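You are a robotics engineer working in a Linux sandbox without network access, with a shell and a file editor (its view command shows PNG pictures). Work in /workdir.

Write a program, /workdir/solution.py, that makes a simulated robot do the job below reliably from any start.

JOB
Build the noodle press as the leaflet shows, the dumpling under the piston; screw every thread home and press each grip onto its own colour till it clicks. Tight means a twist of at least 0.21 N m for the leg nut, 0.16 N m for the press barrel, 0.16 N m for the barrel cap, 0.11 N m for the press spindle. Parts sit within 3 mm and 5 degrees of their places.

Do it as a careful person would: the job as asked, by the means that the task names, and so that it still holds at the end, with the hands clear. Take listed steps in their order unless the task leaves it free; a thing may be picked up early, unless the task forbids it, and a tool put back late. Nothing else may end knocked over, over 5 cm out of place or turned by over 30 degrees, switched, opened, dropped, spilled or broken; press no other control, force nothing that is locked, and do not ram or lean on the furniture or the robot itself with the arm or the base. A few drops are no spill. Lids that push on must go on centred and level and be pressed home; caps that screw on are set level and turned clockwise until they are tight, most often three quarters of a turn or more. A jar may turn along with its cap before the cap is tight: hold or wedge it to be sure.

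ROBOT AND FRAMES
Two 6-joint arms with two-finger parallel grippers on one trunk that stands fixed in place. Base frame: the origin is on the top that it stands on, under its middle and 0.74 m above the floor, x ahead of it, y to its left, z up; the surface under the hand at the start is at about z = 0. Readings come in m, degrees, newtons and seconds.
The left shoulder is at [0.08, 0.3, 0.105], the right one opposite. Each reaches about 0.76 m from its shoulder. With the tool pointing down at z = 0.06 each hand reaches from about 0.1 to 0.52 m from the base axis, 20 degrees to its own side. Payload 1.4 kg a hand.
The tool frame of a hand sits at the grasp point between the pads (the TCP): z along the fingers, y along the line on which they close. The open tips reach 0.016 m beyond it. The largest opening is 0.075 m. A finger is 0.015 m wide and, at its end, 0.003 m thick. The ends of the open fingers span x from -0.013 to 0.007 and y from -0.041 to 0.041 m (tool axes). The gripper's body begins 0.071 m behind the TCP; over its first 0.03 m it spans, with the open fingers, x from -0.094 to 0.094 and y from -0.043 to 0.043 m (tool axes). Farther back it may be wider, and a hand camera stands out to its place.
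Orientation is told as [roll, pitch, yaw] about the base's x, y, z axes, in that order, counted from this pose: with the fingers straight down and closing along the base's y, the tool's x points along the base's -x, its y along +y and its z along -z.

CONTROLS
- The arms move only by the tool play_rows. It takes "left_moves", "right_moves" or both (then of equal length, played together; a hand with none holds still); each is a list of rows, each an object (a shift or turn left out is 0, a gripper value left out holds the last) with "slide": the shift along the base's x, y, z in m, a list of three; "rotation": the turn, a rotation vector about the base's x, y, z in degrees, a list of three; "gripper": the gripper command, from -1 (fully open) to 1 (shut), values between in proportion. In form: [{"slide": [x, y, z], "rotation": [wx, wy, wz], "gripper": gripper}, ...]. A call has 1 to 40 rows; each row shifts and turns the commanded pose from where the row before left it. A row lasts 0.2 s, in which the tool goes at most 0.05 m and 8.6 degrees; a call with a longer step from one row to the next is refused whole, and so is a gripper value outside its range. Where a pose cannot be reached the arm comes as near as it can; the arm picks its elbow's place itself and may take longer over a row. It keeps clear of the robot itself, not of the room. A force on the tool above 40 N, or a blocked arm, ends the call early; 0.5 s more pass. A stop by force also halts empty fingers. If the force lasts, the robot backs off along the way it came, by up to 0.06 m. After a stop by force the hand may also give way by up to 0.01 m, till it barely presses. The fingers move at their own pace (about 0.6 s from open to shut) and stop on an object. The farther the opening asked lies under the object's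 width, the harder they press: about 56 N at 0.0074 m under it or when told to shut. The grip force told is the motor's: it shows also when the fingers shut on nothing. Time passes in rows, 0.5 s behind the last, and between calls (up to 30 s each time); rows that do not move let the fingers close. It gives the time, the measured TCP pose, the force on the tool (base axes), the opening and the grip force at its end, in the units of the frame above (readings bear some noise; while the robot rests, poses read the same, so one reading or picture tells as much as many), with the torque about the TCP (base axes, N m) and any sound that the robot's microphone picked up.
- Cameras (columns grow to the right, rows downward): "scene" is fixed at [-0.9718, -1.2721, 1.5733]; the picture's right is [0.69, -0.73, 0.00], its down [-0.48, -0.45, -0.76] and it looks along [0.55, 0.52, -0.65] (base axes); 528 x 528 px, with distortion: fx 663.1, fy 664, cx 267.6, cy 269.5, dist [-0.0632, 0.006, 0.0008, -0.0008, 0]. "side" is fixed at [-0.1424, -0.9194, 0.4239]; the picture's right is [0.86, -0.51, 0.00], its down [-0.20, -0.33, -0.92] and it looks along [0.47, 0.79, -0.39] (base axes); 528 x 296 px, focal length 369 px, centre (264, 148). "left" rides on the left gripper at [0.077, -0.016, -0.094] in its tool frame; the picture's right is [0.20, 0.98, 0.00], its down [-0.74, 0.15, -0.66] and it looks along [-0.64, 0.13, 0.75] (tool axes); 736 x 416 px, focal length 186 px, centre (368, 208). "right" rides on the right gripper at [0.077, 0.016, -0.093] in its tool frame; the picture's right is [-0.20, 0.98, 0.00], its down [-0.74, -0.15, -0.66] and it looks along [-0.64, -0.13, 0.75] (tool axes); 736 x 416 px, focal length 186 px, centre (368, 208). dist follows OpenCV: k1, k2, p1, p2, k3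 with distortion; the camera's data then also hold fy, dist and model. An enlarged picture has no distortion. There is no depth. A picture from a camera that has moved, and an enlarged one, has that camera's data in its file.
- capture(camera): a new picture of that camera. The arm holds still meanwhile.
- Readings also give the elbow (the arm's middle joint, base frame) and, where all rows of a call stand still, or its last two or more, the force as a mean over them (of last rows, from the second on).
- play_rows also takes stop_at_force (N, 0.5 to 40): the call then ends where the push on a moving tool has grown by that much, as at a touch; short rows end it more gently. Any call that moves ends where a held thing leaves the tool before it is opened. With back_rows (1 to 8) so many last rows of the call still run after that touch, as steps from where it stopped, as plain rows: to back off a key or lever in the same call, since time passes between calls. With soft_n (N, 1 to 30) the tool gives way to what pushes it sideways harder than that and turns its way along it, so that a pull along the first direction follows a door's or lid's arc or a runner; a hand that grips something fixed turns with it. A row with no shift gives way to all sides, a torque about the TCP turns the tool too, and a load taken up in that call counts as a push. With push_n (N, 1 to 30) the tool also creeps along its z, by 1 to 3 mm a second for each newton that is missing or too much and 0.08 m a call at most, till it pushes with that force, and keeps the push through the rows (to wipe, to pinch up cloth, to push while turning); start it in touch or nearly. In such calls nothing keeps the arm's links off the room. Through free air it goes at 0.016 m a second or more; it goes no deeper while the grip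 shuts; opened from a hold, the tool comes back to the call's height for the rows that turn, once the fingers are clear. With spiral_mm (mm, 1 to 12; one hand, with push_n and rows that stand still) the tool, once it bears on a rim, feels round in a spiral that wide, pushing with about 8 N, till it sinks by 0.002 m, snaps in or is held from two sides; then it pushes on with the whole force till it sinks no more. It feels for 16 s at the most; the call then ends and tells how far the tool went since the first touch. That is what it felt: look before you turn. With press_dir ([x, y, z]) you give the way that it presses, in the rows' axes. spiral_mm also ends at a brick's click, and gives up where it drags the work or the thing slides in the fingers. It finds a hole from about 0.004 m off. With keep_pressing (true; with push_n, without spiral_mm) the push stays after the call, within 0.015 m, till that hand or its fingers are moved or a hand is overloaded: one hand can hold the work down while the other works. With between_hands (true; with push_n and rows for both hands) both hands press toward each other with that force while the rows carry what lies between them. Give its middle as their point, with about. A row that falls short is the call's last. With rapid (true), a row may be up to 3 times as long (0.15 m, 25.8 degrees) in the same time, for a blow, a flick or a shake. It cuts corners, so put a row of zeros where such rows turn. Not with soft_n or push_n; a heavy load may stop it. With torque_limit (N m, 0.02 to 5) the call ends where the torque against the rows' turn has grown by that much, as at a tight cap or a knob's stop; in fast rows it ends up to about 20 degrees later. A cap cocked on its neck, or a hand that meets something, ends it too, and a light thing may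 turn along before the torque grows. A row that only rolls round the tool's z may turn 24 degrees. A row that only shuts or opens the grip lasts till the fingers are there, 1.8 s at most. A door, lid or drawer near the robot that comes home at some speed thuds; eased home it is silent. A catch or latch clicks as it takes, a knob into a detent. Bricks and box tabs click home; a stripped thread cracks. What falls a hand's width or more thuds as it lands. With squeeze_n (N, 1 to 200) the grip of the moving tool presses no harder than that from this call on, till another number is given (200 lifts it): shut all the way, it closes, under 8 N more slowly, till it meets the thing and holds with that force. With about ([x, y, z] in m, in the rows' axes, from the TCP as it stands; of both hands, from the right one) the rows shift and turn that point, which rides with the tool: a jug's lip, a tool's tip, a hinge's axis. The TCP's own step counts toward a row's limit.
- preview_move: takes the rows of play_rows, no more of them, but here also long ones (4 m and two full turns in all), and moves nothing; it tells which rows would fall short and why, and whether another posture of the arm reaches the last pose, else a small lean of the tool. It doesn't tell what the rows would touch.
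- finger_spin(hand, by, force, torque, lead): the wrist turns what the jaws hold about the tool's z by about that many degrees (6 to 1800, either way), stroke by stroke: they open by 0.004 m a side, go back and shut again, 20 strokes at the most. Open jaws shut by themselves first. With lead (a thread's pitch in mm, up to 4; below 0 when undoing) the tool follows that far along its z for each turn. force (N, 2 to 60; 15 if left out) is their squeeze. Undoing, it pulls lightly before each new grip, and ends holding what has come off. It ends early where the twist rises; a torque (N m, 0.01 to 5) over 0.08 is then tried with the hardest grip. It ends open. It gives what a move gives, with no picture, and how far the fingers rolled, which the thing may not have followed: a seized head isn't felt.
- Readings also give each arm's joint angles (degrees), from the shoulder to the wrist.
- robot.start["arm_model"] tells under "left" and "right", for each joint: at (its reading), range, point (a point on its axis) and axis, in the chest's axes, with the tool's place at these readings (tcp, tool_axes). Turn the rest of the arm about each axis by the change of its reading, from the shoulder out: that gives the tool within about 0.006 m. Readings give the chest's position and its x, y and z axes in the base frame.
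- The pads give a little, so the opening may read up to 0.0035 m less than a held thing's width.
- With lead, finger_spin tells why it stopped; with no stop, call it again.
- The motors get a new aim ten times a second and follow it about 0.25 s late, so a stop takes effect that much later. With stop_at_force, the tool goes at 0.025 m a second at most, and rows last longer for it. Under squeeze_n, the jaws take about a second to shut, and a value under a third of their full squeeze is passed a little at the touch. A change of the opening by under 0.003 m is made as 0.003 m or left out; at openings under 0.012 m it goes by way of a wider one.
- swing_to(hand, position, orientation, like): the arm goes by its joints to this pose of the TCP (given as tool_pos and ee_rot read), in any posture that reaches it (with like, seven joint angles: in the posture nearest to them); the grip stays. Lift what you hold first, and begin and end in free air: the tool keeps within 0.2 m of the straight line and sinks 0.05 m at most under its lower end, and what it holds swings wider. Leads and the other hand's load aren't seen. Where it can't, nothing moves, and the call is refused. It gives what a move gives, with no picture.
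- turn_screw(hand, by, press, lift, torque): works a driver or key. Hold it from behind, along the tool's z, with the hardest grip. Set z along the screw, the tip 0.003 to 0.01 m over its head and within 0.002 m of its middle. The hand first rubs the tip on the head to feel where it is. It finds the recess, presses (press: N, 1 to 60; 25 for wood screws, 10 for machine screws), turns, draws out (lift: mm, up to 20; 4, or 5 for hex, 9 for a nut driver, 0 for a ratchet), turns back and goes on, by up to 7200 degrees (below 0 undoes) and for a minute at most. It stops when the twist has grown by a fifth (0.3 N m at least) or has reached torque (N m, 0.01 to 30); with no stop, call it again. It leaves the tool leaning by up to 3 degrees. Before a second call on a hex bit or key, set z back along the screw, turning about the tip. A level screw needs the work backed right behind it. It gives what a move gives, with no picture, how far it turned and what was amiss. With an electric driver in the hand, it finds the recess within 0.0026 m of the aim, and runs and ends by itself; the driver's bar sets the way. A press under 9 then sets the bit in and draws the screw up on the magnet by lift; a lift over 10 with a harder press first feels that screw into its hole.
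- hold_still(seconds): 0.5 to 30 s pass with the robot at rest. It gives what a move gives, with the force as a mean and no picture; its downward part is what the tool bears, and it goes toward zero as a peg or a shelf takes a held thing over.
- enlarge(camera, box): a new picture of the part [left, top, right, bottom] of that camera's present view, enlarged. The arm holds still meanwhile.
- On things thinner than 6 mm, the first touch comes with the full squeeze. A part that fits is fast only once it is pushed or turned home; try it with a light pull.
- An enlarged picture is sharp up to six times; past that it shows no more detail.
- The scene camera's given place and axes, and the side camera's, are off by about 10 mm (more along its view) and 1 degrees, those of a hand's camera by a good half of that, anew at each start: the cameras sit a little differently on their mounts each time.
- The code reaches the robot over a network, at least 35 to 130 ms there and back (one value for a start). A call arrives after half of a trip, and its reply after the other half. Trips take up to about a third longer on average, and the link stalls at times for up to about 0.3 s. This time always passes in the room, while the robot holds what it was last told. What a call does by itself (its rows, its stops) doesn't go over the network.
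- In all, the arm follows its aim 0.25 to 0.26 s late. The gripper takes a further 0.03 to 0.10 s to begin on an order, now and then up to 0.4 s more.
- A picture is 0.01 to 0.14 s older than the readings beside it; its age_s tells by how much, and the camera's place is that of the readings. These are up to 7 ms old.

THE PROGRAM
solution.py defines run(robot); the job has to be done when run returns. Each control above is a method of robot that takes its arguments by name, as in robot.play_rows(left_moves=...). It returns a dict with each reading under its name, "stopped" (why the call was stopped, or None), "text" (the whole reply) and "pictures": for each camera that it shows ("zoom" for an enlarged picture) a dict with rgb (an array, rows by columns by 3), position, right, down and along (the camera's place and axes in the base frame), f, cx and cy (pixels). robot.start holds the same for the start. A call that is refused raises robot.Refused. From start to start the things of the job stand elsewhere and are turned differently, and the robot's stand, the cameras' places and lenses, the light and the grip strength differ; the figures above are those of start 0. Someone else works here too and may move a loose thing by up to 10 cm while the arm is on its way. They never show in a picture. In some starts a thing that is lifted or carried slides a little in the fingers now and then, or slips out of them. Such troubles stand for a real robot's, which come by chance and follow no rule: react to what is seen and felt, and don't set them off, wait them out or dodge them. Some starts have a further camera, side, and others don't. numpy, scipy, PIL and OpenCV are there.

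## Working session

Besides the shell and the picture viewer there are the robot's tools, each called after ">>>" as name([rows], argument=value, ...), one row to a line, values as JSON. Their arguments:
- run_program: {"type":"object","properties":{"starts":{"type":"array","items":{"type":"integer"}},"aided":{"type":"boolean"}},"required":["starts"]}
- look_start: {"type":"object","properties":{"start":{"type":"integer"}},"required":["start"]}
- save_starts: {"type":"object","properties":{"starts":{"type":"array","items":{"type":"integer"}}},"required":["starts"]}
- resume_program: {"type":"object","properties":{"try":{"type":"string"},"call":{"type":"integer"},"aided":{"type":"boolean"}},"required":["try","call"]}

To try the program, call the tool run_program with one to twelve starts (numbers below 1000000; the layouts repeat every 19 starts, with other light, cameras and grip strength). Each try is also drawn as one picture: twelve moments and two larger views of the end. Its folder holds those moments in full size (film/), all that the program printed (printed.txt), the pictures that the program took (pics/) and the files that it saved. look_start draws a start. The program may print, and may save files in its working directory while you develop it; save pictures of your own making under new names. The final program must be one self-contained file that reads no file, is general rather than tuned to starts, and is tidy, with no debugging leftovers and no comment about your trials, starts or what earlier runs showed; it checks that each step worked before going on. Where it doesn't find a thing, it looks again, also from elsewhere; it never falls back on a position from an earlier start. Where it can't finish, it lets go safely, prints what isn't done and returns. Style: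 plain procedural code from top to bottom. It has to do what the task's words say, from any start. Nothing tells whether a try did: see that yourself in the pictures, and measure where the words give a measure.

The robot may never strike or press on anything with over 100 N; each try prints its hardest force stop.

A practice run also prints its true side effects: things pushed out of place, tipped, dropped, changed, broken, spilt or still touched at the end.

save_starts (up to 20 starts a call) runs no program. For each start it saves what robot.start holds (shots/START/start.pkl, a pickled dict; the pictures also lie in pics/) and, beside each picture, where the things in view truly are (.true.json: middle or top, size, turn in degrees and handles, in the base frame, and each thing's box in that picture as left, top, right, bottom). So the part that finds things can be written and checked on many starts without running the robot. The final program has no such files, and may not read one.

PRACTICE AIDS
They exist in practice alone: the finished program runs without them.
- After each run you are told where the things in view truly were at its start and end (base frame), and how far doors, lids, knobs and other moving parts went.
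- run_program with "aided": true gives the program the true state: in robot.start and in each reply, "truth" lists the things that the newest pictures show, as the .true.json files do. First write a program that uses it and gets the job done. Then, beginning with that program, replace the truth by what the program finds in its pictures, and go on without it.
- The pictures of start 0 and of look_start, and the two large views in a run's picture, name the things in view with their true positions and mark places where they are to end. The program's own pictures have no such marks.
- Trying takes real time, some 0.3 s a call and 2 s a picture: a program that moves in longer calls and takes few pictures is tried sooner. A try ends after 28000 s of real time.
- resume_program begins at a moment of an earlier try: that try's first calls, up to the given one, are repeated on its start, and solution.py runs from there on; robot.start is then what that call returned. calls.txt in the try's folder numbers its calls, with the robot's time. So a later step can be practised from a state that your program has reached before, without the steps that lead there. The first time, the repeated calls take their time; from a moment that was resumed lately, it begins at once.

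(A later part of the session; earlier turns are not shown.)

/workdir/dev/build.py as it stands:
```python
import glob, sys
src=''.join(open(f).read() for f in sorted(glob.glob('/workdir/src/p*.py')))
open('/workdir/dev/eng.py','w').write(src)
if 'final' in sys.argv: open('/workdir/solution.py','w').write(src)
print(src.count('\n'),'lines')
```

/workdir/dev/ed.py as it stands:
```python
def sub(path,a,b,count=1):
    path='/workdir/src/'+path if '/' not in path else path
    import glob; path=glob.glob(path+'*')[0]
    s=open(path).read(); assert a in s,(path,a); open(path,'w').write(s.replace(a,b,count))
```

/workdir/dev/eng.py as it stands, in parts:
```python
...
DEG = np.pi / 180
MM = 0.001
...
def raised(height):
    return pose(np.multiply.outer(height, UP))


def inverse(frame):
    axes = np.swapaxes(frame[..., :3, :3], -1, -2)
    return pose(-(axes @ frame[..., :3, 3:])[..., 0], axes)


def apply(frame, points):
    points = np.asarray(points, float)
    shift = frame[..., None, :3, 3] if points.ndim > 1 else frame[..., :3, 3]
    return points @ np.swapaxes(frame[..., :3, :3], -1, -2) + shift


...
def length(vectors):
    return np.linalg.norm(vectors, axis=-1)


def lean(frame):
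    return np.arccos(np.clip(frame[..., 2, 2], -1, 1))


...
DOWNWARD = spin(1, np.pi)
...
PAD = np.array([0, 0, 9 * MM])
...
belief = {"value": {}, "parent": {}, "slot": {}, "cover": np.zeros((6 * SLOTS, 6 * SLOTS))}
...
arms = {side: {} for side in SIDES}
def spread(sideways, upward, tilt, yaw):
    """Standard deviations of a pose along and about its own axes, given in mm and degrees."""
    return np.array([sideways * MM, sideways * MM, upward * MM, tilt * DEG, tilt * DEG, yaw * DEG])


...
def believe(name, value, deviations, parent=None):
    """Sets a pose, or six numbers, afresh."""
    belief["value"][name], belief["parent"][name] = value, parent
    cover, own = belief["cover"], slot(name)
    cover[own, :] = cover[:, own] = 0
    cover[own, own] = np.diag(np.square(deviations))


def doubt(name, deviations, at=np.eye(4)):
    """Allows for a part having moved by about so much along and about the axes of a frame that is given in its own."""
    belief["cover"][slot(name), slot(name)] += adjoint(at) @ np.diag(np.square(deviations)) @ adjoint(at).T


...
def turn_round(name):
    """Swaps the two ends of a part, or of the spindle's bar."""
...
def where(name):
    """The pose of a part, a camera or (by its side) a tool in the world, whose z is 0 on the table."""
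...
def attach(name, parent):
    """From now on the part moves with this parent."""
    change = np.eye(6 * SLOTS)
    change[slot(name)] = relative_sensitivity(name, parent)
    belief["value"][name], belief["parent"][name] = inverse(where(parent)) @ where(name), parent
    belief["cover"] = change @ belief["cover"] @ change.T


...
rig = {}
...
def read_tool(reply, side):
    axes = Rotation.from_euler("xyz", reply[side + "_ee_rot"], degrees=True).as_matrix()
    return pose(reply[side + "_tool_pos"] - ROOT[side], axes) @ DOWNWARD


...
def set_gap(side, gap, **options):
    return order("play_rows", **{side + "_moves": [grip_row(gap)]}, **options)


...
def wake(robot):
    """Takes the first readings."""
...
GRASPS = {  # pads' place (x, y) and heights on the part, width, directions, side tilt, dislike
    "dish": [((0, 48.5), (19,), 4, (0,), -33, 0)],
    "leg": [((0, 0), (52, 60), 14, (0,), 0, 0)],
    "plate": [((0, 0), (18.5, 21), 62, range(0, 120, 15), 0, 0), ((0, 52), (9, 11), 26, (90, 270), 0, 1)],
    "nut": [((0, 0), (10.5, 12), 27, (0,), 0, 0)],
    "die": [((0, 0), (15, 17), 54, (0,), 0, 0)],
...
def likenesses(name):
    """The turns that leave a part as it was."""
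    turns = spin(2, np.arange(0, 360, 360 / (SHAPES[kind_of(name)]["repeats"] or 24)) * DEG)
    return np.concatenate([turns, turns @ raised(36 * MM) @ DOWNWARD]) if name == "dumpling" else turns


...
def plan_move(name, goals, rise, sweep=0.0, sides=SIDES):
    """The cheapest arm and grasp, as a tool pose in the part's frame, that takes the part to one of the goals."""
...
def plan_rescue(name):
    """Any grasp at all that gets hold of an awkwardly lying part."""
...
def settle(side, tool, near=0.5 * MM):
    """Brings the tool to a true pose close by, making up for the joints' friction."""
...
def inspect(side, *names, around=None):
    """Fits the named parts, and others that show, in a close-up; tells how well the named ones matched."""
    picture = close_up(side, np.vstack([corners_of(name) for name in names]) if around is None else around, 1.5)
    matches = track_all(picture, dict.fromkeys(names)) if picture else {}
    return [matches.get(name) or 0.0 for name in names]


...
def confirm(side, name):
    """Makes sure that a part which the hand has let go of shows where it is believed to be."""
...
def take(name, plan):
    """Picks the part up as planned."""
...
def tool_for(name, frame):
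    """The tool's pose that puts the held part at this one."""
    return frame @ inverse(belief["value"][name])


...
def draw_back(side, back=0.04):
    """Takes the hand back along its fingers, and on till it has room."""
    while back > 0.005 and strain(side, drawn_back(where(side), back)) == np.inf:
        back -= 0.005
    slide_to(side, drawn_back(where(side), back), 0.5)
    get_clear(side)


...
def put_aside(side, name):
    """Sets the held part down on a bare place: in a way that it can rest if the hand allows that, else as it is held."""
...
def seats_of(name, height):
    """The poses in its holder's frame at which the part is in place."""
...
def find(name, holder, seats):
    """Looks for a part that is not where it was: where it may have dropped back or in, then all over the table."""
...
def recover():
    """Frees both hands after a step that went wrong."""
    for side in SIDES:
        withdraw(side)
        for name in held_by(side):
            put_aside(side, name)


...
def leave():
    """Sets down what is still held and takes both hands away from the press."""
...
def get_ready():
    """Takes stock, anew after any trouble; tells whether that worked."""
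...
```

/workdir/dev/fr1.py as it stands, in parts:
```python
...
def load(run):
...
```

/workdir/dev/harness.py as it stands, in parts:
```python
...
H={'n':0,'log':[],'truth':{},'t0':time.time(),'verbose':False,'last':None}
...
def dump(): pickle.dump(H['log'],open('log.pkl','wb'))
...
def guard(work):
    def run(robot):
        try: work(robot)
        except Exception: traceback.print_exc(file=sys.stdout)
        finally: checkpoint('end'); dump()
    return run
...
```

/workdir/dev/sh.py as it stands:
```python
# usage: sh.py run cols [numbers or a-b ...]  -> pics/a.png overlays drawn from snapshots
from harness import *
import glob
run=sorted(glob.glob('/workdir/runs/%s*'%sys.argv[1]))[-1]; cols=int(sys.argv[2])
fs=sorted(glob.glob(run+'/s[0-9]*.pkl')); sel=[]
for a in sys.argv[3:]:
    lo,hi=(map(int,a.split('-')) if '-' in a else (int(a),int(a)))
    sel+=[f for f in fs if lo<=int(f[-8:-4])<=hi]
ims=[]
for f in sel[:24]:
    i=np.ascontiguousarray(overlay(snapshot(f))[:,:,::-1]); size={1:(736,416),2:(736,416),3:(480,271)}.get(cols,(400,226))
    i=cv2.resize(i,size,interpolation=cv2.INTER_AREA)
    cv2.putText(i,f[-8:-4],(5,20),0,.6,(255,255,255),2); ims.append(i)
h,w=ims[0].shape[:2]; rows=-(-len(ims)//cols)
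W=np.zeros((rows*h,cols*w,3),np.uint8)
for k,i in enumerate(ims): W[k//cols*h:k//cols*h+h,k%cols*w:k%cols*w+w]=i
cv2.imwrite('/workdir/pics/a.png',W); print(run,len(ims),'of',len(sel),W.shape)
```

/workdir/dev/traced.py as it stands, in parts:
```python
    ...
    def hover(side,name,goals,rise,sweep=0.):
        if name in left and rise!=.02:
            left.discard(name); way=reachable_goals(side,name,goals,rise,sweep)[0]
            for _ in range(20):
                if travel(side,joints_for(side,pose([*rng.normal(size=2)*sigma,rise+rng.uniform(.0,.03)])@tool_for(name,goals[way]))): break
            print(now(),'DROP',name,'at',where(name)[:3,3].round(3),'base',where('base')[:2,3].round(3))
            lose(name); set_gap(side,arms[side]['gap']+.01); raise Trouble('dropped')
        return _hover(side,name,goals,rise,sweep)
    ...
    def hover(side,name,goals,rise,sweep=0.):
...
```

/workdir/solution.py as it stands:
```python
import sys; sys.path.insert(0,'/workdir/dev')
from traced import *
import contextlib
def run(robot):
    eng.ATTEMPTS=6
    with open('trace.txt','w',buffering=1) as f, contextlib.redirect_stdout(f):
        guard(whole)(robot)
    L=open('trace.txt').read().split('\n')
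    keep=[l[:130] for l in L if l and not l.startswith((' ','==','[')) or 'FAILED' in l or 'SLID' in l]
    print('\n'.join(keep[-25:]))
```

View /workdir/pics/a.png

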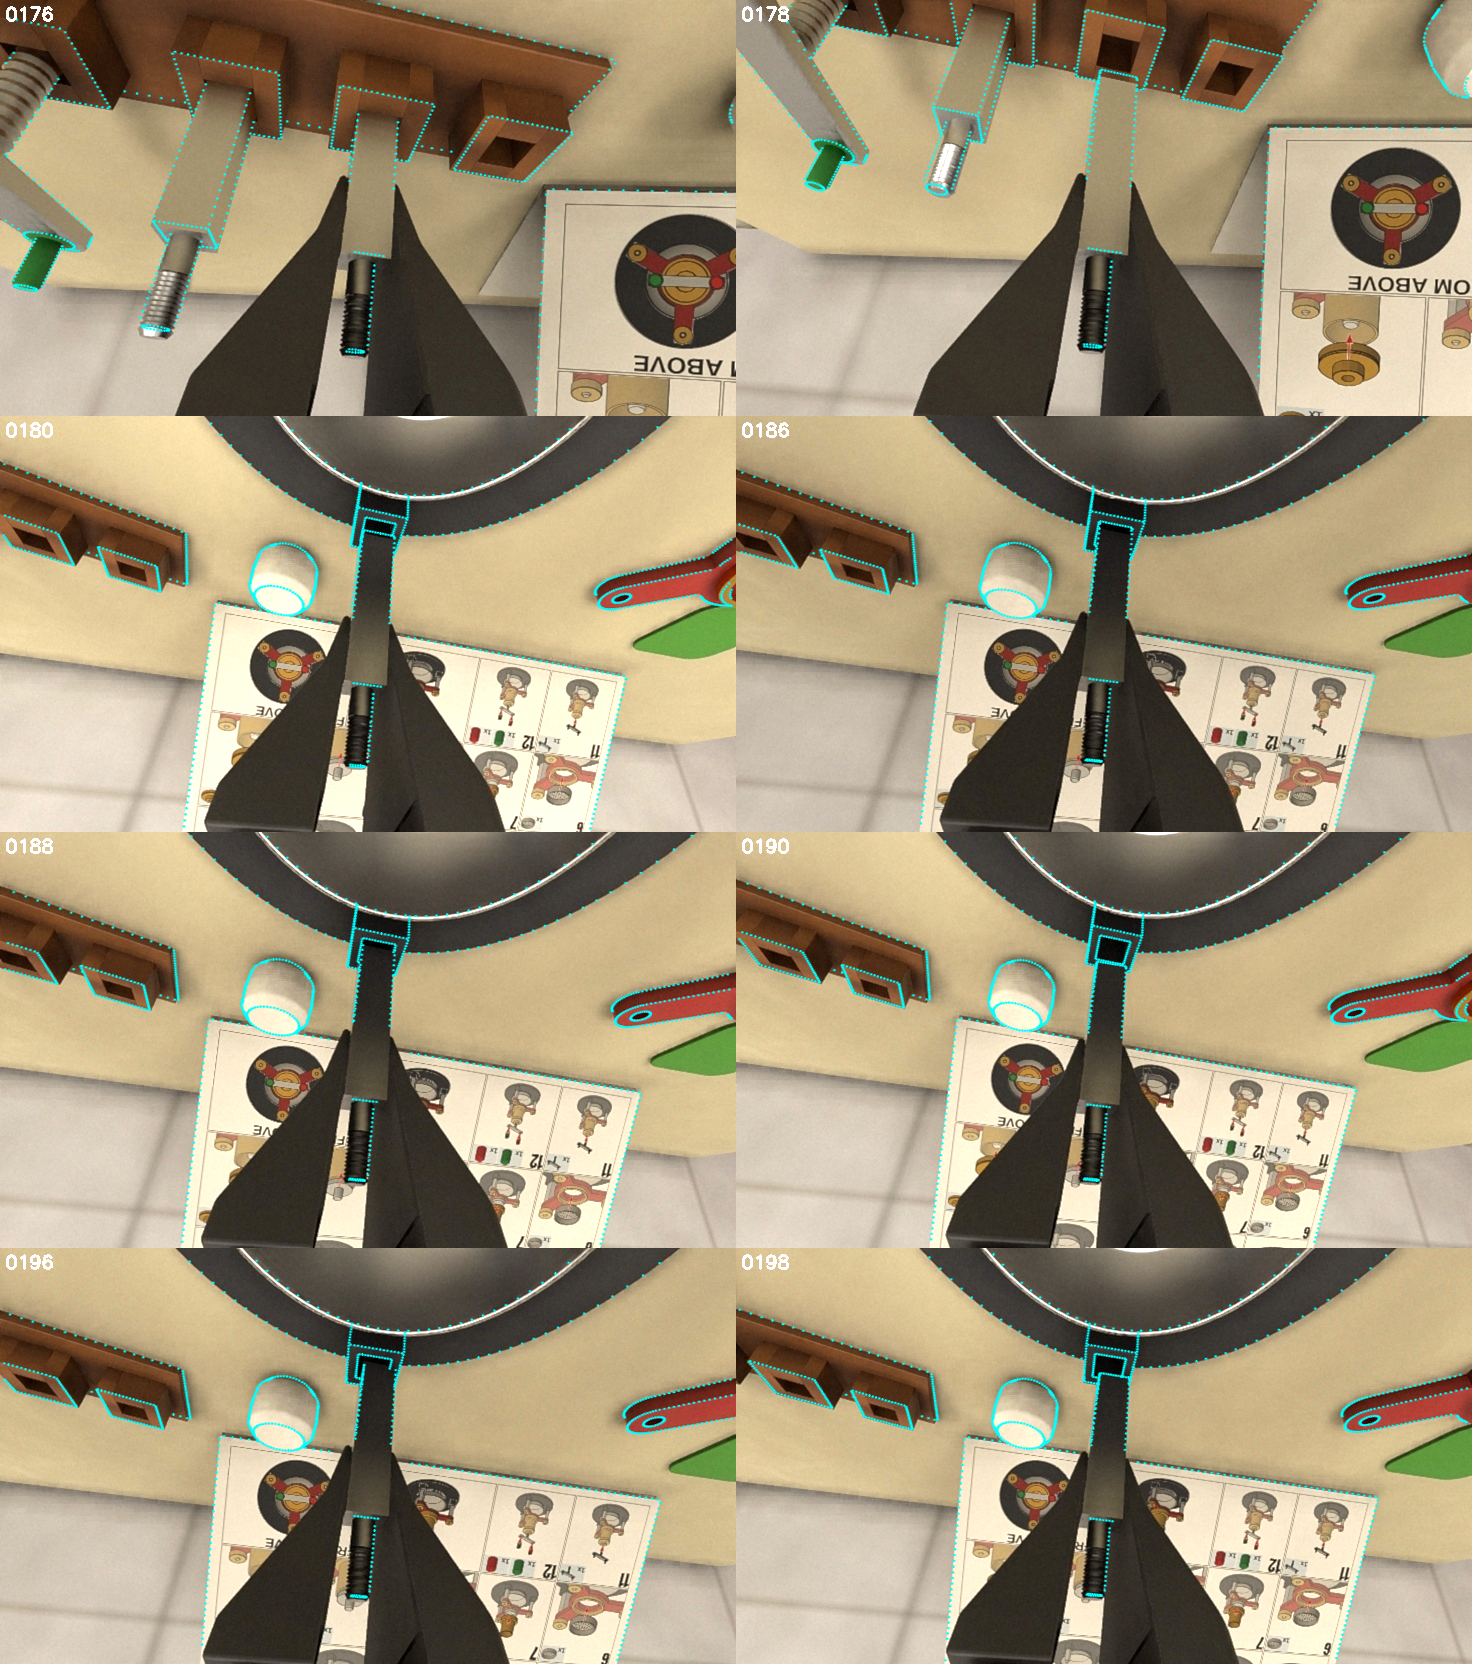

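```bash
cd /workdir && rm runs/x102a; sed -i "s#run=sorted(glob.glob('/workdir/runs/%s\*'%sys.argv\[1\]))\[-1\]#run=(glob.glob('/workdir/runs/'+sys.argv[1]) or sorted(glob.glob('/workdir/runs/%s*'%sys.argv[1])))[-1]#" dev/sh.py; for s in 18 1; do grep -B6 -A4 "could not get round" runs/102_start$s/trace.txt | cut -c1-170; echo; done; awk '/take nut 2/{p=1} /DONE nut 2/{p=0} p' runs/102_start12/trace.txt | cut -c1-170 | head -44 | tail -30
```

```text
   [591 t946] wind 234/235 tilt 1 z95.3 F[ 1 -1  2] T0.08 g54.0 [([0.214, -0.101], 102.0, 0, 0.095)]
   [592 t946] height 0.9
   [594] stopped in row 13 (right hand): the torque grew by the amount asked; the commanded pose is now the measured one
   [594 t956] wind 177/235 tilt 0 z94.5 F[-3 -2 -1] T-0.35 g54.4 [([0.214, -0.101], -69.0, 0, 0.094)]
   [596 t956] height -0.0
   [597] right hand out of reach, approached as far as the arm can: row 12 (row 12: joint 6 at its end (1 is at the shoulder); short by 0.001 m and 3.0 degrees)
barrel: the hand could not get round it
   [605 t971] looked from elsewhere base 0.82 [([0.214, -0.101], 78.0, 0, 0.0)]
   [608 t974] looked from elsewhere barrel 0.76 [([0.213, -0.101], -67.0, 0, 0.094)]
   [609 t974] height 0.0
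   [617] stopped in row 4 (right hand): the torque grew by the amount asked; the commanded pose is now the measured one

   [673 t1051] wind 238/240 tilt 0 z95.3 F[2 0 1] T0.04 g54.0 [([0.329, 0.227], -55.0, 0, 0.095)]
   [674 t1051] height 1.0
   [676] stopped in row 11 (left hand): the torque grew by the amount asked; the commanded pose is now the measured one
   [676 t1060] wind 138/235 tilt 1 z94.5 F[-2  1 -1] T-0.29 g55.0 [([0.329, 0.227], 171.0, 0, 0.094)]
   [678 t1061] height 0.2
   [679] left hand out of reach, approached as far as the arm can: row 10 (row 10: joint 6 at its end (1 is at the shoulder); short by 0.001 m and 3.0 degrees)
barrel: the hand could not get round it
   [687 t1076] looked from elsewhere base 0.75 [([0.33, 0.227], -90.0, 0, 0.0)]
   [690 t1078] looked from elsewhere barrel 0.78 [([0.329, 0.227], 171.0, 0, 0.094)]
   [691 t1078] height 0.5
   [699] stopped in row 4 (left hand): the torque grew by the amount asked; the commanded pose is now the measured one

nut 2: it does not sit in its thread
   [438 t582] looked from elsewhere base 0.79 [([0.31, -0.144], -88.0, 0, 0.0)]
   [440 t585] looked from elsewhere nut 2 0.74 [([0.39, -0.141], 57.0, 0, 0.101)]
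[440 t585] take nut 2 right cost 0.95 placing 0.46 tilt 15 [ 0.378 -0.147  0.101]
   [452 t599] pull True [ 2.4  0.7  1.2 -2.1] F[1 1 1] T0.02 g26.4 [([0.31, -0.144, 0.018], -88.0, 0, [0.0, 0.036])]
nut 2: it is fast in its thread already
   [458 t606] looked from elsewhere base 0.82 [([0.31, -0.144], -88.0, 0, 0.0)]
   [460 t609] looked from elsewhere nut 2 0.82 [([0.389, -0.141], 57.0, 0, 0.101)]
   [461 t609] height 6.8
   [466 t623] wind 235/235 tilt 1 z101.3 F[1 0 0] T0.06 g27.2 [([0.389, -0.142], -177.0, 1, 0.101)]
   [468 t632] wind 234/235 tilt 1 z100.5 F[1 0 1] T0.06 g26.9 [([0.389, -0.141], -53.0, 0, 0.1)]
   [469 t632] height 4.9
   [471 t642] wind 229/230 tilt 1 z99.1 F[ 2 -2  2] T0.05 g25.7 [([0.389, -0.141], 72.0, 1, 0.099)]
   [473 t651] wind 229/230 tilt 1 z98.3 F[3 0 1] T0.06 g25.7 [([0.389, -0.14], -153.0, 1, 0.098)]
   [474 t651] height 3.9
   [476 t661] wind 229/230 tilt 1 z97.8 F[3 1 2] T0.07 g25.3 [([0.389, -0.14], -19.0, 1, 0.097)]
   [478 t670] wind 229/230 tilt 1 z97.0 F[3 0 1] T0.08 g25.7 [([0.388, -0.141], 118.0, 1, 0.096)]
   [479 t670] height 2.3
   [481 t680] wind 229/230 tilt 2 z96.1 F[2 1 2] T0.05 g25.7 [([0.387, -0.141], -106.0, 2, 0.096)]
   [483 t690] wind 234/235 tilt 1 z95.3 F[3 1 2] T0.04 g25.7 [([0.388, -0.141], 24.0, 1, 0.095)]
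   [484 t690] height 0.8
   [486 t700] wind 229/230 tilt 1 z94.5 F[3 1 1] T0.05 g25.7 [([0.388, -0.141], 162.0, 1, 0.094)]
   [488] stopped in row 10 (right hand): the torque grew by the amount asked; the commanded pose is now the measured one
   [488 t708] wind 133/230 tilt 1 z94.0 F[-5 -1  0] T-0.26 g25.7 [([0.39, -0.141], 32.0, 0, 0.094)]
   [490 t709] height -0.4
   [491 t712] tighten nut 2 [2.0, -3.0, 134.0, -88.0]
   [493 t714] wind 1/3 tilt 1 z94.1 F[-3 -2  0] T0.33 g25.2 [([0.39, -0.141], 31.0, 0, 0.094)]
   [494 t716] wind 3/3 tilt 1 z94.1 F[-2 -2  0] T0.37 g25.2 [([0.39, -0.141], 29.0, 0, 0.094)]
   [495 t718] wind 3/3 tilt 1 z94.1 F[-1 -2  0] T0.41 g25.2 [([0.39, -0.141], 27.0, 0, 0.094)]
   [496 t719] wind 3/3 tilt 1 z94.1 F[ 0 -3  0] T0.50 g25.2 [([0.39, -0.141], 25.0, 0, 0.094)]
```

```bash
cd /workdir && PYTHONPATH=dev python - <<'E'
from ed import sub
sub('p8','''                if miss[2] < -6.5 * MM and length(miss[:2]) < (8 if "grip" in name else 5) * MM:''','''                if miss[2] < -6.5 * MM and length(miss[:2]) < 8 * MM:''')
sub('p8','-min(6, 0.6 * (height - enough))','-min(6, 0.45 * (height - enough))')
E
cat > dev/offs.py <<'E'
# usage: offs.py RUN... : mean true offsets of loose parts from the base's axis, after they were put in
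import sys,pickle,glob,numpy as np
for run in sys.argv[1:]:
  for d in sorted(glob.glob('/workdir/runs/%s*'%run)):
    try: log=pickle.load(open(d+'/log.pkl','rb'))
    except Exception: continue
    o={}
    for n,c,kw,r in log:
        T={t['name']:t for t in r.get('truth') or []}
        if 'press base' not in T: continue
        b=np.array(T['press base']['centre'])
        for k,z in (('noodle dish',.028),('rice dumpling',.115),('noodle die',.101),('press piston',.148),('press barrel',.133)):
            if k in T and abs(T[k]['centre'][2]-z)<.0025 and np.hypot(*(T[k]['centre']-b)[:2])<.01: o.setdefault(k,[]).append(np.r_[(T[k]['centre']-b)[:2]*1000,T[k]['tilt']])
    if 'rice dumpling' in o: print(d.split('/')[-1],' '.join('%s %.1f/%.0f'%(k.split()[1],np.hypot(*np.mean(v[-8:],0)[:2]),np.mean(v[-8:],0)[2]) for k,v in o.items()))
E
python dev/offs.py 06 07 08 09 10; python - <<'E'
import json,glob
t=json.load(open(glob.glob('/workdir/shots/1/pics/*scene.true.json')[0]))
for x in (t if isinstance(t,list) else t.get('things',t)):
    if 'dump' in x['name'] or 'dish' in x['name'] or 'die' in x['name'] or 'barrel' in x['name'] or 'piston' in x['name']: print(x)
E
```

```text
060_start1 die 0.0/0 barrel 0.0/0 dumpling 2.2/0 piston 0.0/0
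065_start2 dish 2.0/0 die 1.0/0 barrel 1.0/0 dumpling 2.2/0 piston 1.4/0
066_start3 dish 2.0/0 die 1.8/0 barrel 1.1/0 dumpling 3.2/0 piston 1.8/0
069_start5 dish 0.0/0 die 1.1/0 barrel 1.3/0 dumpling 4.5/0 piston 1.0/0
091_start9 dish 1.0/0 die 1.4/0 barrel 1.0/0 dumpling 1.0/0
095_start10 dish 1.4/0 die 1.0/0 barrel 1.0/0 dumpling 1.0/0 piston 1.4/0
095_start13 dish 1.4/0 die 1.4/0 barrel 0.0/0 dumpling 1.0/0 piston 1.0/0
096_start15 dish 2.0/0 die 1.4/0 barrel 0.0/0 dumpling 1.0/0 piston 0.1/0
097_start11 dish 2.0/0 die 1.0/0 barrel 0.0/0 dumpling 3.6/0 piston 1.0/0
100_start17 dish 1.0/0 die 1.0/0 barrel 0.3/0 dumpling 2.7/0 piston 0.6/0
100_start18 dish 2.2/0 die 1.0/0 barrel 1.3/0 dumpling 1.0/0 piston 0.8/0
101_start0 dish 2.0/0 die 1.0/0 barrel 0.6/0 dumpling 2.0/0 piston 1.0/0
101_start12 dish 0.7/0 die 1.0/0 barrel 0.8/0 dumpling 3.4/0 piston 1.1/0
101_start8 dish 1.4/0 die 1.0/0 barrel 1.0/0 dumpling 4.2/0 piston 1.0/0
102_start1 dish 2.2/0 die 1.4/0 barrel 0.9/0 dumpling 2.3/0 piston 0.0/0
102_start12 dish 2.2/0 die 0.4/0 barrel 1.0/0 dumpling 1.0/0 piston 0.6/0
102_start13 dish 2.0/0 die 2.0/0 barrel 1.4/0 dumpling 0.1/0 piston 0.7/0
102_start14 dish 0.0/0 die 0.0/0 barrel 0.0/0 dumpling 1.0/0 piston 0.8/0
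102_start16 dish 2.0/0 die 0.0/0 barrel 0.0/0 dumpling 1.0/0 piston 1.0/0
102_start18 dish 1.4/0 die 0.0/0 barrel 1.0/0 dumpling 1.0/0 piston 0.0/0
102_start2 dish 1.0/0 die 1.0/0 barrel 0.9/0 dumpling 1.0/0 piston 0.4/0
102_start9 dish 1.4/0 die 1.4/0 barrel 1.0/0 dumpling 3.2/0 piston 2.0/0
{'name': 'noodle dish', 'centre': [0.086, 0.532, 0.014], 'size': [0.113, 0.11, 0.029], 'yaw': 18.0, 'tilt': 0, 'foot_top_z': [0.0, 0.029], 'box': [254, 389, 320, 443]}
{'name': 'noodle die', 'centre': [0.152, 0.097, 0.008], 'size': [0.054, 0.054, 0.015], 'yaw': 25.0, 'tilt': 0, 'foot_top_z': [0.0, 0.015], 'box': [379, 282, 400, 301]}
{'name': 'rice dumpling', 'centre': [0.482, 0.177, 0.018], 'size': [0.042, 0.042, 0.036], 'yaw': -75.0, 'tilt': 0, 'foot_top_z': [0.0, 0.036], 'box': [242, 241, 260, 261]}
{'name': 'press piston', 'centre': [0.252, -0.169, 0.015], 'size': [0.048, 0.048, 0.03], 'yaw': -20.0, 'tilt': 0, 'foot_top_z': [0.0, 0.03], 'box': [400, 219, 419, 236]}
{'name': 'press barrel', 'centre': [0.322, 0.705, 0.039], 'size': [0.072, 0.072, 0.078], 'yaw': -150.0, 'tilt': 0, 'foot_top_z': [0.0, 0.078], 'box': [101, 373, 143, 432]}
{'name': 'barrel cap', 'centre': [0.102, 0.003, 0.014], 'size': [0.062, 0.062, 0.027], 'yaw': 93.0, 'tilt': 0, 'foot_top_z': [0.0, 0.027], 'box': [414, 270, 442, 291]}
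```

```bash
cd /workdir; cat > dev/duoffs.py <<'E'
import sys,pickle,glob,numpy as np
for run in sys.argv[1:]:
  for d in sorted(glob.glob('/workdir/runs/%s*'%run)):
    try: log=pickle.load(open(d+'/log.pkl','rb'))
    except Exception: continue
    seq=[]
    for n,c,kw,r in log:
        T={t['name']:t for t in r.get('truth') or []}
        if 'press barrel' not in T or 'rice dumpling' not in T: continue
        o=(np.array(T['rice dumpling']['centre'])-T['press barrel']['centre'])*1000
        if np.hypot(*o[:2])<10:
            s=(round(o[0]),round(o[1]),round(T['rice dumpling']['centre'][2]*1000),T['rice dumpling']['tilt'])
            if not seq or seq[-1][1]!=s: seq.append((n,s))
    if seq: print(d.split('/')[-1],' '.join('%d:%d,%d,z%d,t%d'%(n,*s) for n,s in seq[:4]+seq[4:][-1:]))
E
python dev/duoffs.py 066 069 09 10
```

```text
066_start3 622:0,-1,z201,t0 624:-1,-1,z195,t0 625:0,-1,z192,t0 626:1,-1,z191,t0 1368:2,2,z115,t0
069_start5 732:1,-2,z203,t0 734:0,1,z195,t0 735:1,1,z192,t0 736:0,1,z192,t0 1160:-1,3,z115,t0
091_start9 1043:2,-1,z204,t0 1045:-1,-1,z193,t0 1046:0,-1,z192,t0 1047:1,0,z185,t0 1054:0,0,z115,t0
095_start10 634:0,-2,z199,t1 636:2,0,z195,t0 637:2,0,z193,t1 638:1,0,z192,t1 1057:0,0,z115,t0
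095_start13 703:-1,1,z204,t0 705:1,-1,z193,t0 706:2,-1,z191,t0 707:3,-1,z190,t0 1083:0,-1,z115,t0
096_start15 634:7,-1,z206,t1 636:-1,-1,z197,t1 637:-1,0,z192,t1 638:-1,1,z192,t1 1018:0,1,z115,t0
097_start11 699:0,2,z203,t1 701:1,-1,z196,t1 702:2,-1,z192,t1 703:1,-1,z192,t1 927:-3,2,z115,t0
100_start17 756:1,-1,z199,t1 758:2,1,z193,t0 759:2,1,z189,t1 760:2,1,z189,t0 1141:2,-2,z115,t0
100_start18 643:0,0,z203,t0 645:-1,0,z197,t0 646:0,0,z192,t0 648:0,0,z186,t0 1241:2,1,z115,t0
101_start0 783:-1,1,z199,t1 785:3,0,z193,t1 786:3,1,z191,t1 787:2,1,z183,t1 1311:1,-2,z115,t0
101_start12 626:-2,-2,z201,t1 628:2,1,z197,t0 629:1,2,z193,t1 630:0,2,z194,t1 1001:2,2,z115,t0
101_start8 766:-1,1,z203,t0 768:-1,-1,z195,t0 769:0,-2,z192,t0 770:-1,0,z192,t0 1221:3,-2,z115,t0
102_start1 730:0,-2,z201,t0 732:0,-1,z196,t0 733:0,-1,z193,t0 734:0,-1,z192,t0 1033:3,-1,z115,t0
102_start12 710:-1,-1,z203,t0 712:0,0,z196,t0 713:0,0,z193,t0 714:-1,1,z192,t0 972:0,0,z115,t0
102_start13 790:-1,1,z202,t1 791:-1,1,z202,t0 792:0,2,z194,t1 793:0,0,z190,t0 1380:1,1,z115,t0
102_start14 593:-1,0,z204,t0 595:0,-1,z196,t0 596:0,-1,z194,t0 597:0,0,z192,t0 910:-1,0,z115,t0
102_start16 650:3,0,z202,t0 652:2,0,z194,t0 653:2,0,z191,t0 654:2,0,z184,t0 1006:-1,0,z115,t0
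102_start18 657:0,2,z203,t0 659:1,1,z196,t0 660:2,1,z193,t0 661:1,-1,z193,t0 1005:2,0,z115,t0
102_start2 805:2,2,z204,t0 807:1,-1,z195,t0 808:1,-1,z191,t0 809:1,-1,z190,t0 1296:0,0,z115,t0
102_start9 733:-1,2,z203,t0 735:0,-3,z194,t1 736:1,-2,z191,t0 737:1,-1,z185,t0 1165:-3,0,z115,t0
```

```bash
cd /workdir && sed -i "s/for n,s in seq\[:4\]+seq\[4:\]\[-1:\])/for n,s in [x for x in seq if x[1][2]>150][-2:]+[x for x in seq if x[1][2]<=150][:3])/" dev/duoffs.py && python dev/duoffs.py 066 069 09 10; awk '/take dumpling/{p=1} /DONE dumpling/{p=0} p' runs/102_start9/trace.txt | cut -c1-170; ls dev
```

```text
066_start3 632:0,0,z168,t0 635:1,0,z169,t0 636:1,0,z115,t0 706:1,1,z115,t0 708:1,0,z115,t0
069_start5 744:-1,0,z168,t0 745:0,0,z170,t0 747:-2,2,z115,t0 838:-2,2,z115,t1 841:-1,2,z115,t0
091_start9 1051:1,0,z168,t0 1053:0,0,z169,t0 1054:0,0,z115,t0
095_start10 646:1,0,z169,t1 647:0,0,z169,t1 648:0,0,z115,t0 673:1,1,z115,t0 674:1,0,z115,t0
095_start13 715:1,1,z167,t0 717:1,0,z168,t0 718:1,-1,z115,t0 754:0,-1,z115,t0 922:1,-1,z115,t0
096_start15 644:-2,4,z168,t1 645:1,1,z170,t0 646:0,1,z115,t0 777:0,0,z115,t0 821:-1,0,z115,t0
097_start11 712:1,-1,z169,t1 713:1,-1,z168,t1 714:-3,2,z115,t0 827:-4,2,z115,t0 828:-3,2,z115,t0
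100_start17 778:1,2,z155,t9 779:1,1,z156,t9 781:3,-1,z115,t0 782:2,-1,z115,t0 891:3,-1,z115,t0
100_start18 668:0,0,z167,t1 669:0,0,z168,t1 670:0,0,z115,t0 739:1,0,z115,t0 768:0,-1,z115,t0
101_start0 793:2,0,z166,t1 794:2,0,z168,t1 795:0,-2,z115,t0 904:1,-2,z115,t0 909:0,-2,z115,t0
101_start12 638:1,2,z171,t1 639:1,2,z170,t1 640:-2,0,z115,t0 729:-2,0,z115,t1 731:-2,0,z115,t0
101_start8 778:-1,0,z169,t0 779:-1,-1,z169,t0 780:3,-2,z115,t0 875:3,-2,z115,t1 878:2,-2,z115,t1
102_start1 742:0,0,z170,t0 743:0,0,z169,t0 744:3,-1,z115,t0 856:4,-1,z115,t0 858:3,-1,z115,t1
102_start12 723:0,-1,z169,t0 724:0,0,z169,t0 725:0,0,z115,t0 821:-1,0,z115,t0 822:0,0,z115,t0
102_start13 800:0,0,z166,t0 801:1,0,z167,t0 802:1,1,z115,t0 1051:0,1,z115,t0 1052:1,1,z115,t0
102_start14 605:0,0,z169,t1 606:0,0,z169,t0 607:-1,0,z115,t0 608:0,0,z115,t0 685:-1,0,z115,t0
102_start16 660:2,0,z168,t0 661:1,0,z168,t0 662:0,-1,z115,t0 695:0,0,z115,t0 733:0,-1,z115,t0
102_start18 670:1,-1,z169,t0 671:0,0,z168,t0 672:1,-1,z115,t0 739:0,-1,z115,t0 741:1,-1,z115,t0
102_start2 816:-1,0,z167,t0 818:-1,0,z168,t0 819:-1,0,z115,t0 820:0,0,z115,t0 927:-1,0,z115,t0
102_start9 742:1,-2,z169,t0 744:0,-1,z168,t0 745:-3,0,z115,t0 842:-3,1,z115,t0 844:-3,0,z115,t0
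[712 t1033] take dumpling right cost 3.41 placing 1.33 tilt 45 [ 0.521  0.083 -0.001]
   [734 t1057] fit [-1.   0.4 87.9  0.1 -0. ] [-2.6  0.5 87.9  0.3 -0. ] F[2 1 1] T0.00 g35.6 [([0.368, -0.252], -101.0, 0, 0.185)]
   [741 t1066] lowered [ 0.2 -1.4 -0.7 -0.1  0.1] F[2 1 0] T-0.03 g35.6 [([0.369, -0.256], -100.0, 0, 0.15)]
   [741 t1066] entered [ 0.2 -1.4 53.3 -0.1  0.1] F[2 1 0] T-0.03 g35.6
   [750 t1077] looked from elsewhere dumpling 0.95 [([0.366, -0.254], -99.0, 0, 0.097)]
__pycache__
b005.pkl
ba.py
ba2.pkl
ba2.py
basemove.py
bt.py
build.py
cal.py
cal0.pkl
cal0.py
cams0.pkl
carve.py
chk_grip.py
crook.py
d77.py
data.py
dbg.py
dims.py
dims_cap.py
dims_lib.py
dims_sp.py
dims_sp2.py
du.py
duoffs.py
ed.py
eng.py
exp_dump.py
exp_falls.py
exp_grip.py
exp_guard.py
exp_soft.py
exp_soft2.py
exp_soft3.py
exp_soft4.py
exp_spindle.py
fr.py
fr1.py
fr2.py
fr3.py
fr4.py
fr5.py
full.py
gd2.py
gd3.py
gd4.py
gd5.py
gd6.py
griptest.py
guardfit.py
harness.py
kerr.py
kerr2.py
kerr3.py
kin.py
kin0.py
lag.py
layouts.py
lg.py
lint.py
look1.py
look2.py
look3.py
mc_eval.py
mc_make.py
models0.py
mv0.py
offs.py
pairs.py
pic.py
pinch0.py
pinch1.py
plantest.py
raw.py
replay.py
sh.py
sp1.py
sp2.py
src_bak_0710
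src_bak_102
src_bak_1130
src_bak_1530
src_bak_1840
src_bak_1945
src_bak_2130
src_bak_2200
steps.py
stress.py
t1.py
t10.py
t11.py
t12.py
t13.py
t14.py
t2.py
t3.py
t4.py
t5.py
t6.py
t7.py
t8.py
t9.py
tq.py
tr.sh
traced.py
tt.py
vis0.py
wrist.py
```

```bash
cd /workdir && cat dev/exp_dump.py; cat > dev/dudrop.py <<'E'
from harness import *
import glob
for run in sys.argv[1:]:
  for d in sorted(glob.glob('/workdir/runs/%s*'%run)):
    try: log=pickle.load(open(d+'/log.pkl','rb'))
    except Exception: continue
    last=None
    for n,c,kw,r in log:
        T={t['name']:t for t in r.get('truth') or []}
        if 'press barrel' not in T or 'rice dumpling' not in T: continue
        D=T['rice dumpling']; o=(np.array(D['centre'])-T['press barrel']['centre'])*1000
        if np.hypot(*o[:2])>10: continue
        if D['centre'][2]>.15: last=n,o,D,r if 'left_tool_pos' in r else last[3] if last else r
        elif last:
            side='left' if 'left_moves' in kw else 'right'; R=read_tool(last[3],side)[:3,:3]
            y=R[:2,1]/length(R[:2,1]); x=np.array([y[1],-y[0]]); x*=np.sign(x@R[:2,0]); m=(o-last[1])[:2]
            s=sorted(f for f in glob.glob(d+'/s[0-9]*.pkl') if int(f[-8:-4])<n)[-1]; st=pickle.load(open(s,'rb'))[0]
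            h=apply(inverse(st['belief']['value']['dumpling']),PAD)/MM
            print(d.split('/')[-1],'tooltilt %3.0f sidetilt %.1f pad %s gap %.1f->%.1f tilt %d | moved x %.1f y %.1f yaw %d'%(np.degrees(np.arcsin(R[2,0])),np.degrees(R[2,1]),h.round(1),last[3][side+'_finger_gap']*1000,r[side+'_finger_gap']*1000,last[2]['tilt'],m@x,m@y,D['yaw']-last[2]['yaw']),r.get('heard')); break
E
cd dev && python dudrop.py 066 069 09 10
```

```text
import sys; sys.path.insert(0,'/workdir/dev')
from traced import *
import contextlib
_sg=eng.set_gap
def sg(side,gap,**o):
    r=_sg(side,gap,**o); print('    gap asked %.1f got %.1f force %.1f'%(gap/MM,arms[side]['gap']/MM,arms[side]['grip']),r['stopped']); return r
def work(robot):
    H['last']=robot.start; H['truth']=robot.start.get('truth',[]); H['show']=1
    wake(robot); eng.take_stock(); eng.set_gap=sg
    for k in range(8):
        try:
            eng.GRASPS['dumpling']=[((0,0),(31 if k%4<3 else 22,),42,(0,),0,0)]
            if 'dumpling' not in parts: eng.find('dumpling','base',seats_of('dumpling',3))
            rig['floor']=0; side=nearest_arm(middle_of('dumpling')); side=nearest_arm(middle_of('dumpling'))
            frames=np.concatenate([pose(p)@likenesses('nut') for p in free_places('dumpling',[side])[:6:2]])
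            plan=plan_move('dumpling',frames,.02); eng.take('dumpling',plan); eng.set_down(plan['side'],'dumpling',frames)
            print('ok',near_truth('dumpling'))
        except Trouble as e:
            print('trouble',e); eng.recover()
    eng.leave()
def run(robot):
    with open('trace.txt','w',buffering=1) as f, contextlib.redirect_stdout(f): guard(work)(robot)
066_start3 tooltilt -28 sidetilt 1.2 pad [ 0.3 -0.3 30.7] gap 37.2->46.0 tilt 0 | moved x 0.0 y 0.0 yaw 0 None
069_start5 tooltilt -21 sidetilt -0.7 pad [ 0.1 -0.2 30.9] gap 36.8->46.7 tilt 0 | moved x 0.9 y 2.7 yaw 0 None
091_start9 tooltilt -26 sidetilt 1.0 pad [ 0.   0.8 31.2] gap 34.8->46.8 tilt 0 | moved x 0.0 y 0.0 yaw 0 None
095_start10 tooltilt -24 sidetilt 2.8 pad [-0.1  0.1 29.5] gap 37.0->43.8 tilt 1 | moved x 0.0 y 0.0 yaw 0 None
095_start13 tooltilt -24 sidetilt 1.9 pad [-1.1 -1.4 28.5] gap 36.4->43.2 tilt 0 | moved x -0.3 y -0.9 yaw 0 None
096_start15 tooltilt -29 sidetilt 1.8 pad [ 0.4 -0.2 30.1] gap 34.8->46.8 tilt 0 | moved x 1.0 y -0.3 yaw -1 None
097_start11 tooltilt -26 sidetilt -0.4 pad [-0.2 -0.3 31. ] gap 36.6->46.7 tilt 1 | moved x 4.2 y 2.7 yaw 5 None
100_start17 tooltilt -43 sidetilt 4.8 pad [ 1.5  1.2 20.2] gap 35.0->37.3 tilt 9 | moved x -0.9 y -2.7 yaw 36 None
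100_start18 tooltilt -25 sidetilt 2.3 pad [ 0.1 -0.1 29.5] gap 34.9->43.9 tilt 1 | moved x 0.0 y 0.0 yaw 0 None
101_start0 tooltilt -23 sidetilt 0.0 pad [-0.1  0.8 32.7] gap 34.5->46.6 tilt 1 | moved x 2.8 y -0.4 yaw 4 None
101_start12 tooltilt -23 sidetilt 1.2 pad [ 1.7  1.1 29.6] gap 36.7->46.7 tilt 1 | moved x 3.6 y -0.4 yaw -2 None
101_start8 tooltilt -27 sidetilt 0.4 pad [-0.   0.1 32.2] gap 34.6->46.6 tilt 0 | moved x -2.6 y 3.2 yaw 4 None
102_start1 tooltilt -23 sidetilt -1.7 pad [-0.3  0.1 31.1] gap 34.4->46.3 tilt 0 | moved x -3.1 y -0.7 yaw 1 None
102_start12 tooltilt -23 sidetilt 1.4 pad [-0.3 -0.1 30. ] gap 36.6->46.6 tilt 0 | moved x 0.0 y 0.0 yaw 0 None
102_start13 tooltilt -25 sidetilt 1.3 pad [-0.5 -0.4 28.6] gap 35.1->42.4 tilt 0 | moved x 0.2 y 1.0 yaw 0 None
102_start14 tooltilt -38 sidetilt -1.2 pad [ 0.   0.1 27.9] gap 35.2->42.5 tilt 0 | moved x 1.0 y -0.2 yaw 0 None
102_start16 tooltilt -17 sidetilt 4.4 pad [ 0.2 -0.3 30.1] gap 35.7->46.9 tilt 0 | moved x 1.1 y -0.9 yaw 0 None
102_start18 tooltilt -24 sidetilt 2.2 pad [ 0.2 -0.  29.6] gap 35.5->46.4 tilt 0 | moved x 0.1 y -1.4 yaw 0 None
102_start2 tooltilt -27 sidetilt -0.4 pad [-0.8 -0.2 28.2] gap 36.5->42.9 tilt 0 | moved x 0.0 y 0.0 yaw 0 None
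102_start9 tooltilt -41 sidetilt 0.6 pad [ 1.   0.6 30.3] gap 35.6->43.9 tilt 0 | moved x 3.0 y 1.1 yaw 1 None
```

```bash
cd /workdir && python dev/build.py && cat > dev/exp_drop.py <<'E'
import sys; sys.path.insert(0,'/workdir/dev')
from traced import *
import contextlib
_go=eng.grasps_of
def go(entries):
    t,w,d=_go(entries); a=np.abs(lean(t@DOWNWARD)/DEG-H['tilt']); k=a<8
    return t[k],w[k],d[k]*0+a[k]/30
def T(word):
    t=[t for t in H['truth'] if word in t['name']]
    return np.r_[np.array(t[0]['centre'])*1000,t[0]['yaw'],t[0]['tilt']] if t else np.full(5,np.nan)
def work(robot):
    H['last']=robot.start; H['truth']=robot.start.get('truth',[]); H['show']=0
    wake(robot); assert eng.get_ready(); eng.grasps_of=go
    rng=np.random.default_rng(int(1e4*abs(robot.start['left_tool_pos'][2]))); out=[]
    for k in range(N):
        try:
            h,extra,H['tilt']=rng.choice(HEIGHTS),rng.choice(EXTRAS),rng.choice(TILTS)
            eng.GRASPS['dumpling']=[((0,0),(h,),42,(0,),0,0)]; rig['unrest']=.2
            if 'dumpling' not in parts: rig['floor']=.1; eng.find('dumpling','base',seats_of('dumpling',3))
            rig['floor']=0; drop=85-h
            seats=raised((3+drop)*MM)@likenesses('nut'); goals=where('die')@seats
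            plan=plan_move('dumpling',goals,.02)
            if plan is None:
                eng.grasps_of=_go
                try: p=plan_rescue('dumpling'); eng.take('dumpling',p); eng.put_aside(p['side'],'dumpling')
                finally: eng.grasps_of=go
                continue
            side=plan['side']; eng.take('dumpling',plan)
            if lean(belief['value']['dumpling'])<np.pi/2: turn_round('dumpling')
            seat=seats[eng.hover(side,'dumpling',goals,.01)]
            for _ in range(2):
                inspect(side,'die','dumpling'); settle(side,tool_for('dumpling',where('die')@seat))
            a,d0,g0=T('dumpling'),T('die'),arms[side]['gap']; pad=apply(inverse(belief['value']['dumpling']),PAD)/MM; R=where(side)[:3,:3]
            attach('dumpling','die'); release(side,extra); g1=arms[side]['gap']
            believe('dumpling',raised(-drop*MM)@seat,spread(2,.5,.5,1),'die'); m=inspect(side,'die','dumpling')
            b,d1=T('dumpling'),T('die'); y=R[:2,1]/length(R[:2,1]); x=np.array([y[1],-y[0]]); x*=np.sign(x@R[:2,0])
            v=(where('dumpling')-where('die'))[:2,3]/MM
            out.append(dict(h=h,extra=extra,tilt=H['tilt'],a=a,b=b,d0=d0,d1=d1,pad=pad,x=x,y=y,v=v,g0=g0,g1=g1,m=m,R=R)); pickle.dump(out,open('drops.pkl','wb'))
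            print('DROP',h,extra,H['tilt'],b-a,b-d1,v.round(1))
            eng.draw_back(side); doubt('die',spread(1,0,0,0)); eng.confirm(side,'dumpling'); attach('dumpling',None)
        except Exception as e:
            traceback.print_exc(file=sys.stdout) if not isinstance(e,Trouble) else print('trouble',e)
            try: eng.recover()
            except Exception as e: print('again',e)
    eng.leave()
def release(side,extra): set_gap(side,(42+extra)*MM)
N=45; HEIGHTS=(25,27,29,31); EXTRAS=(4.5,20); TILTS=(22,37)
def run(robot):
    with open('trace.txt','w',buffering=1) as f, contextlib.redirect_stdout(f): guard(work)(robot)
    print(sum('DROP' in l for l in open('trace.txt')),'drops')
E
cp dev/exp_drop.py solution.py; python - <<'E'
import json,glob,numpy as np
for s in range(19):
    P={}
    for f in glob.glob(f'/workdir/shots/{s}/pics/*.true.json'):
        t=json.load(open(f))
        for x in (t if isinstance(t,list) else t.get('things',t)): P[x['name']]=np.array(x['centre'][:2])
    if 'noodle die' in P and 'rice dumpling' in P:
        print(s,[(round(float(np.hypot(*(P['noodle die']-r))),2),round(float(np.hypot(*(P['rice dumpling']-r))),2)) for r in ([.06,.3],[.06,-.3])],end='; ')
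E
```

```text
2723 lines
0 [(0.71, 0.45), (0.15, 0.62)]; 1 [(0.22, 0.44), (0.41, 0.64)]; 2 [(0.48, 0.47), (0.49, 0.85)]; 3 [(0.74, 0.52), (0.17, 0.49)]; 4 [(0.74, 0.49), (0.17, 0.76)]; 5 [(0.59, 0.51), (0.46, 0.52)]; 6 [(0.71, 0.45), (0.18, 0.61)]; 7 [(0.44, 0.58), (0.69, 1.11)]; 8 [(0.6, 0.37), (0.24, 0.63)]; 9 [(0.84, 0.52), (0.24, 0.59)]; 10 [(0.27, 0.39), (0.43, 0.83)]; 11 [(0.44, 0.59), (0.19, 0.48)]; 12 [(0.71, 0.53), (0.3, 0.53)]; 13 [(0.23, 0.38), (0.43, 0.92)]; 14 [(0.35, 0.57), (0.78, 0.98)]; 15 [(0.42, 0.2), (0.4, 0.72)]; 16 [(0.79, 0.48), (0.26, 0.14)]; 17 [(0.7, 0.37), (0.16, 0.64)]; 18 [(0.83, 0.22), (0.26, 0.4)]; 
```

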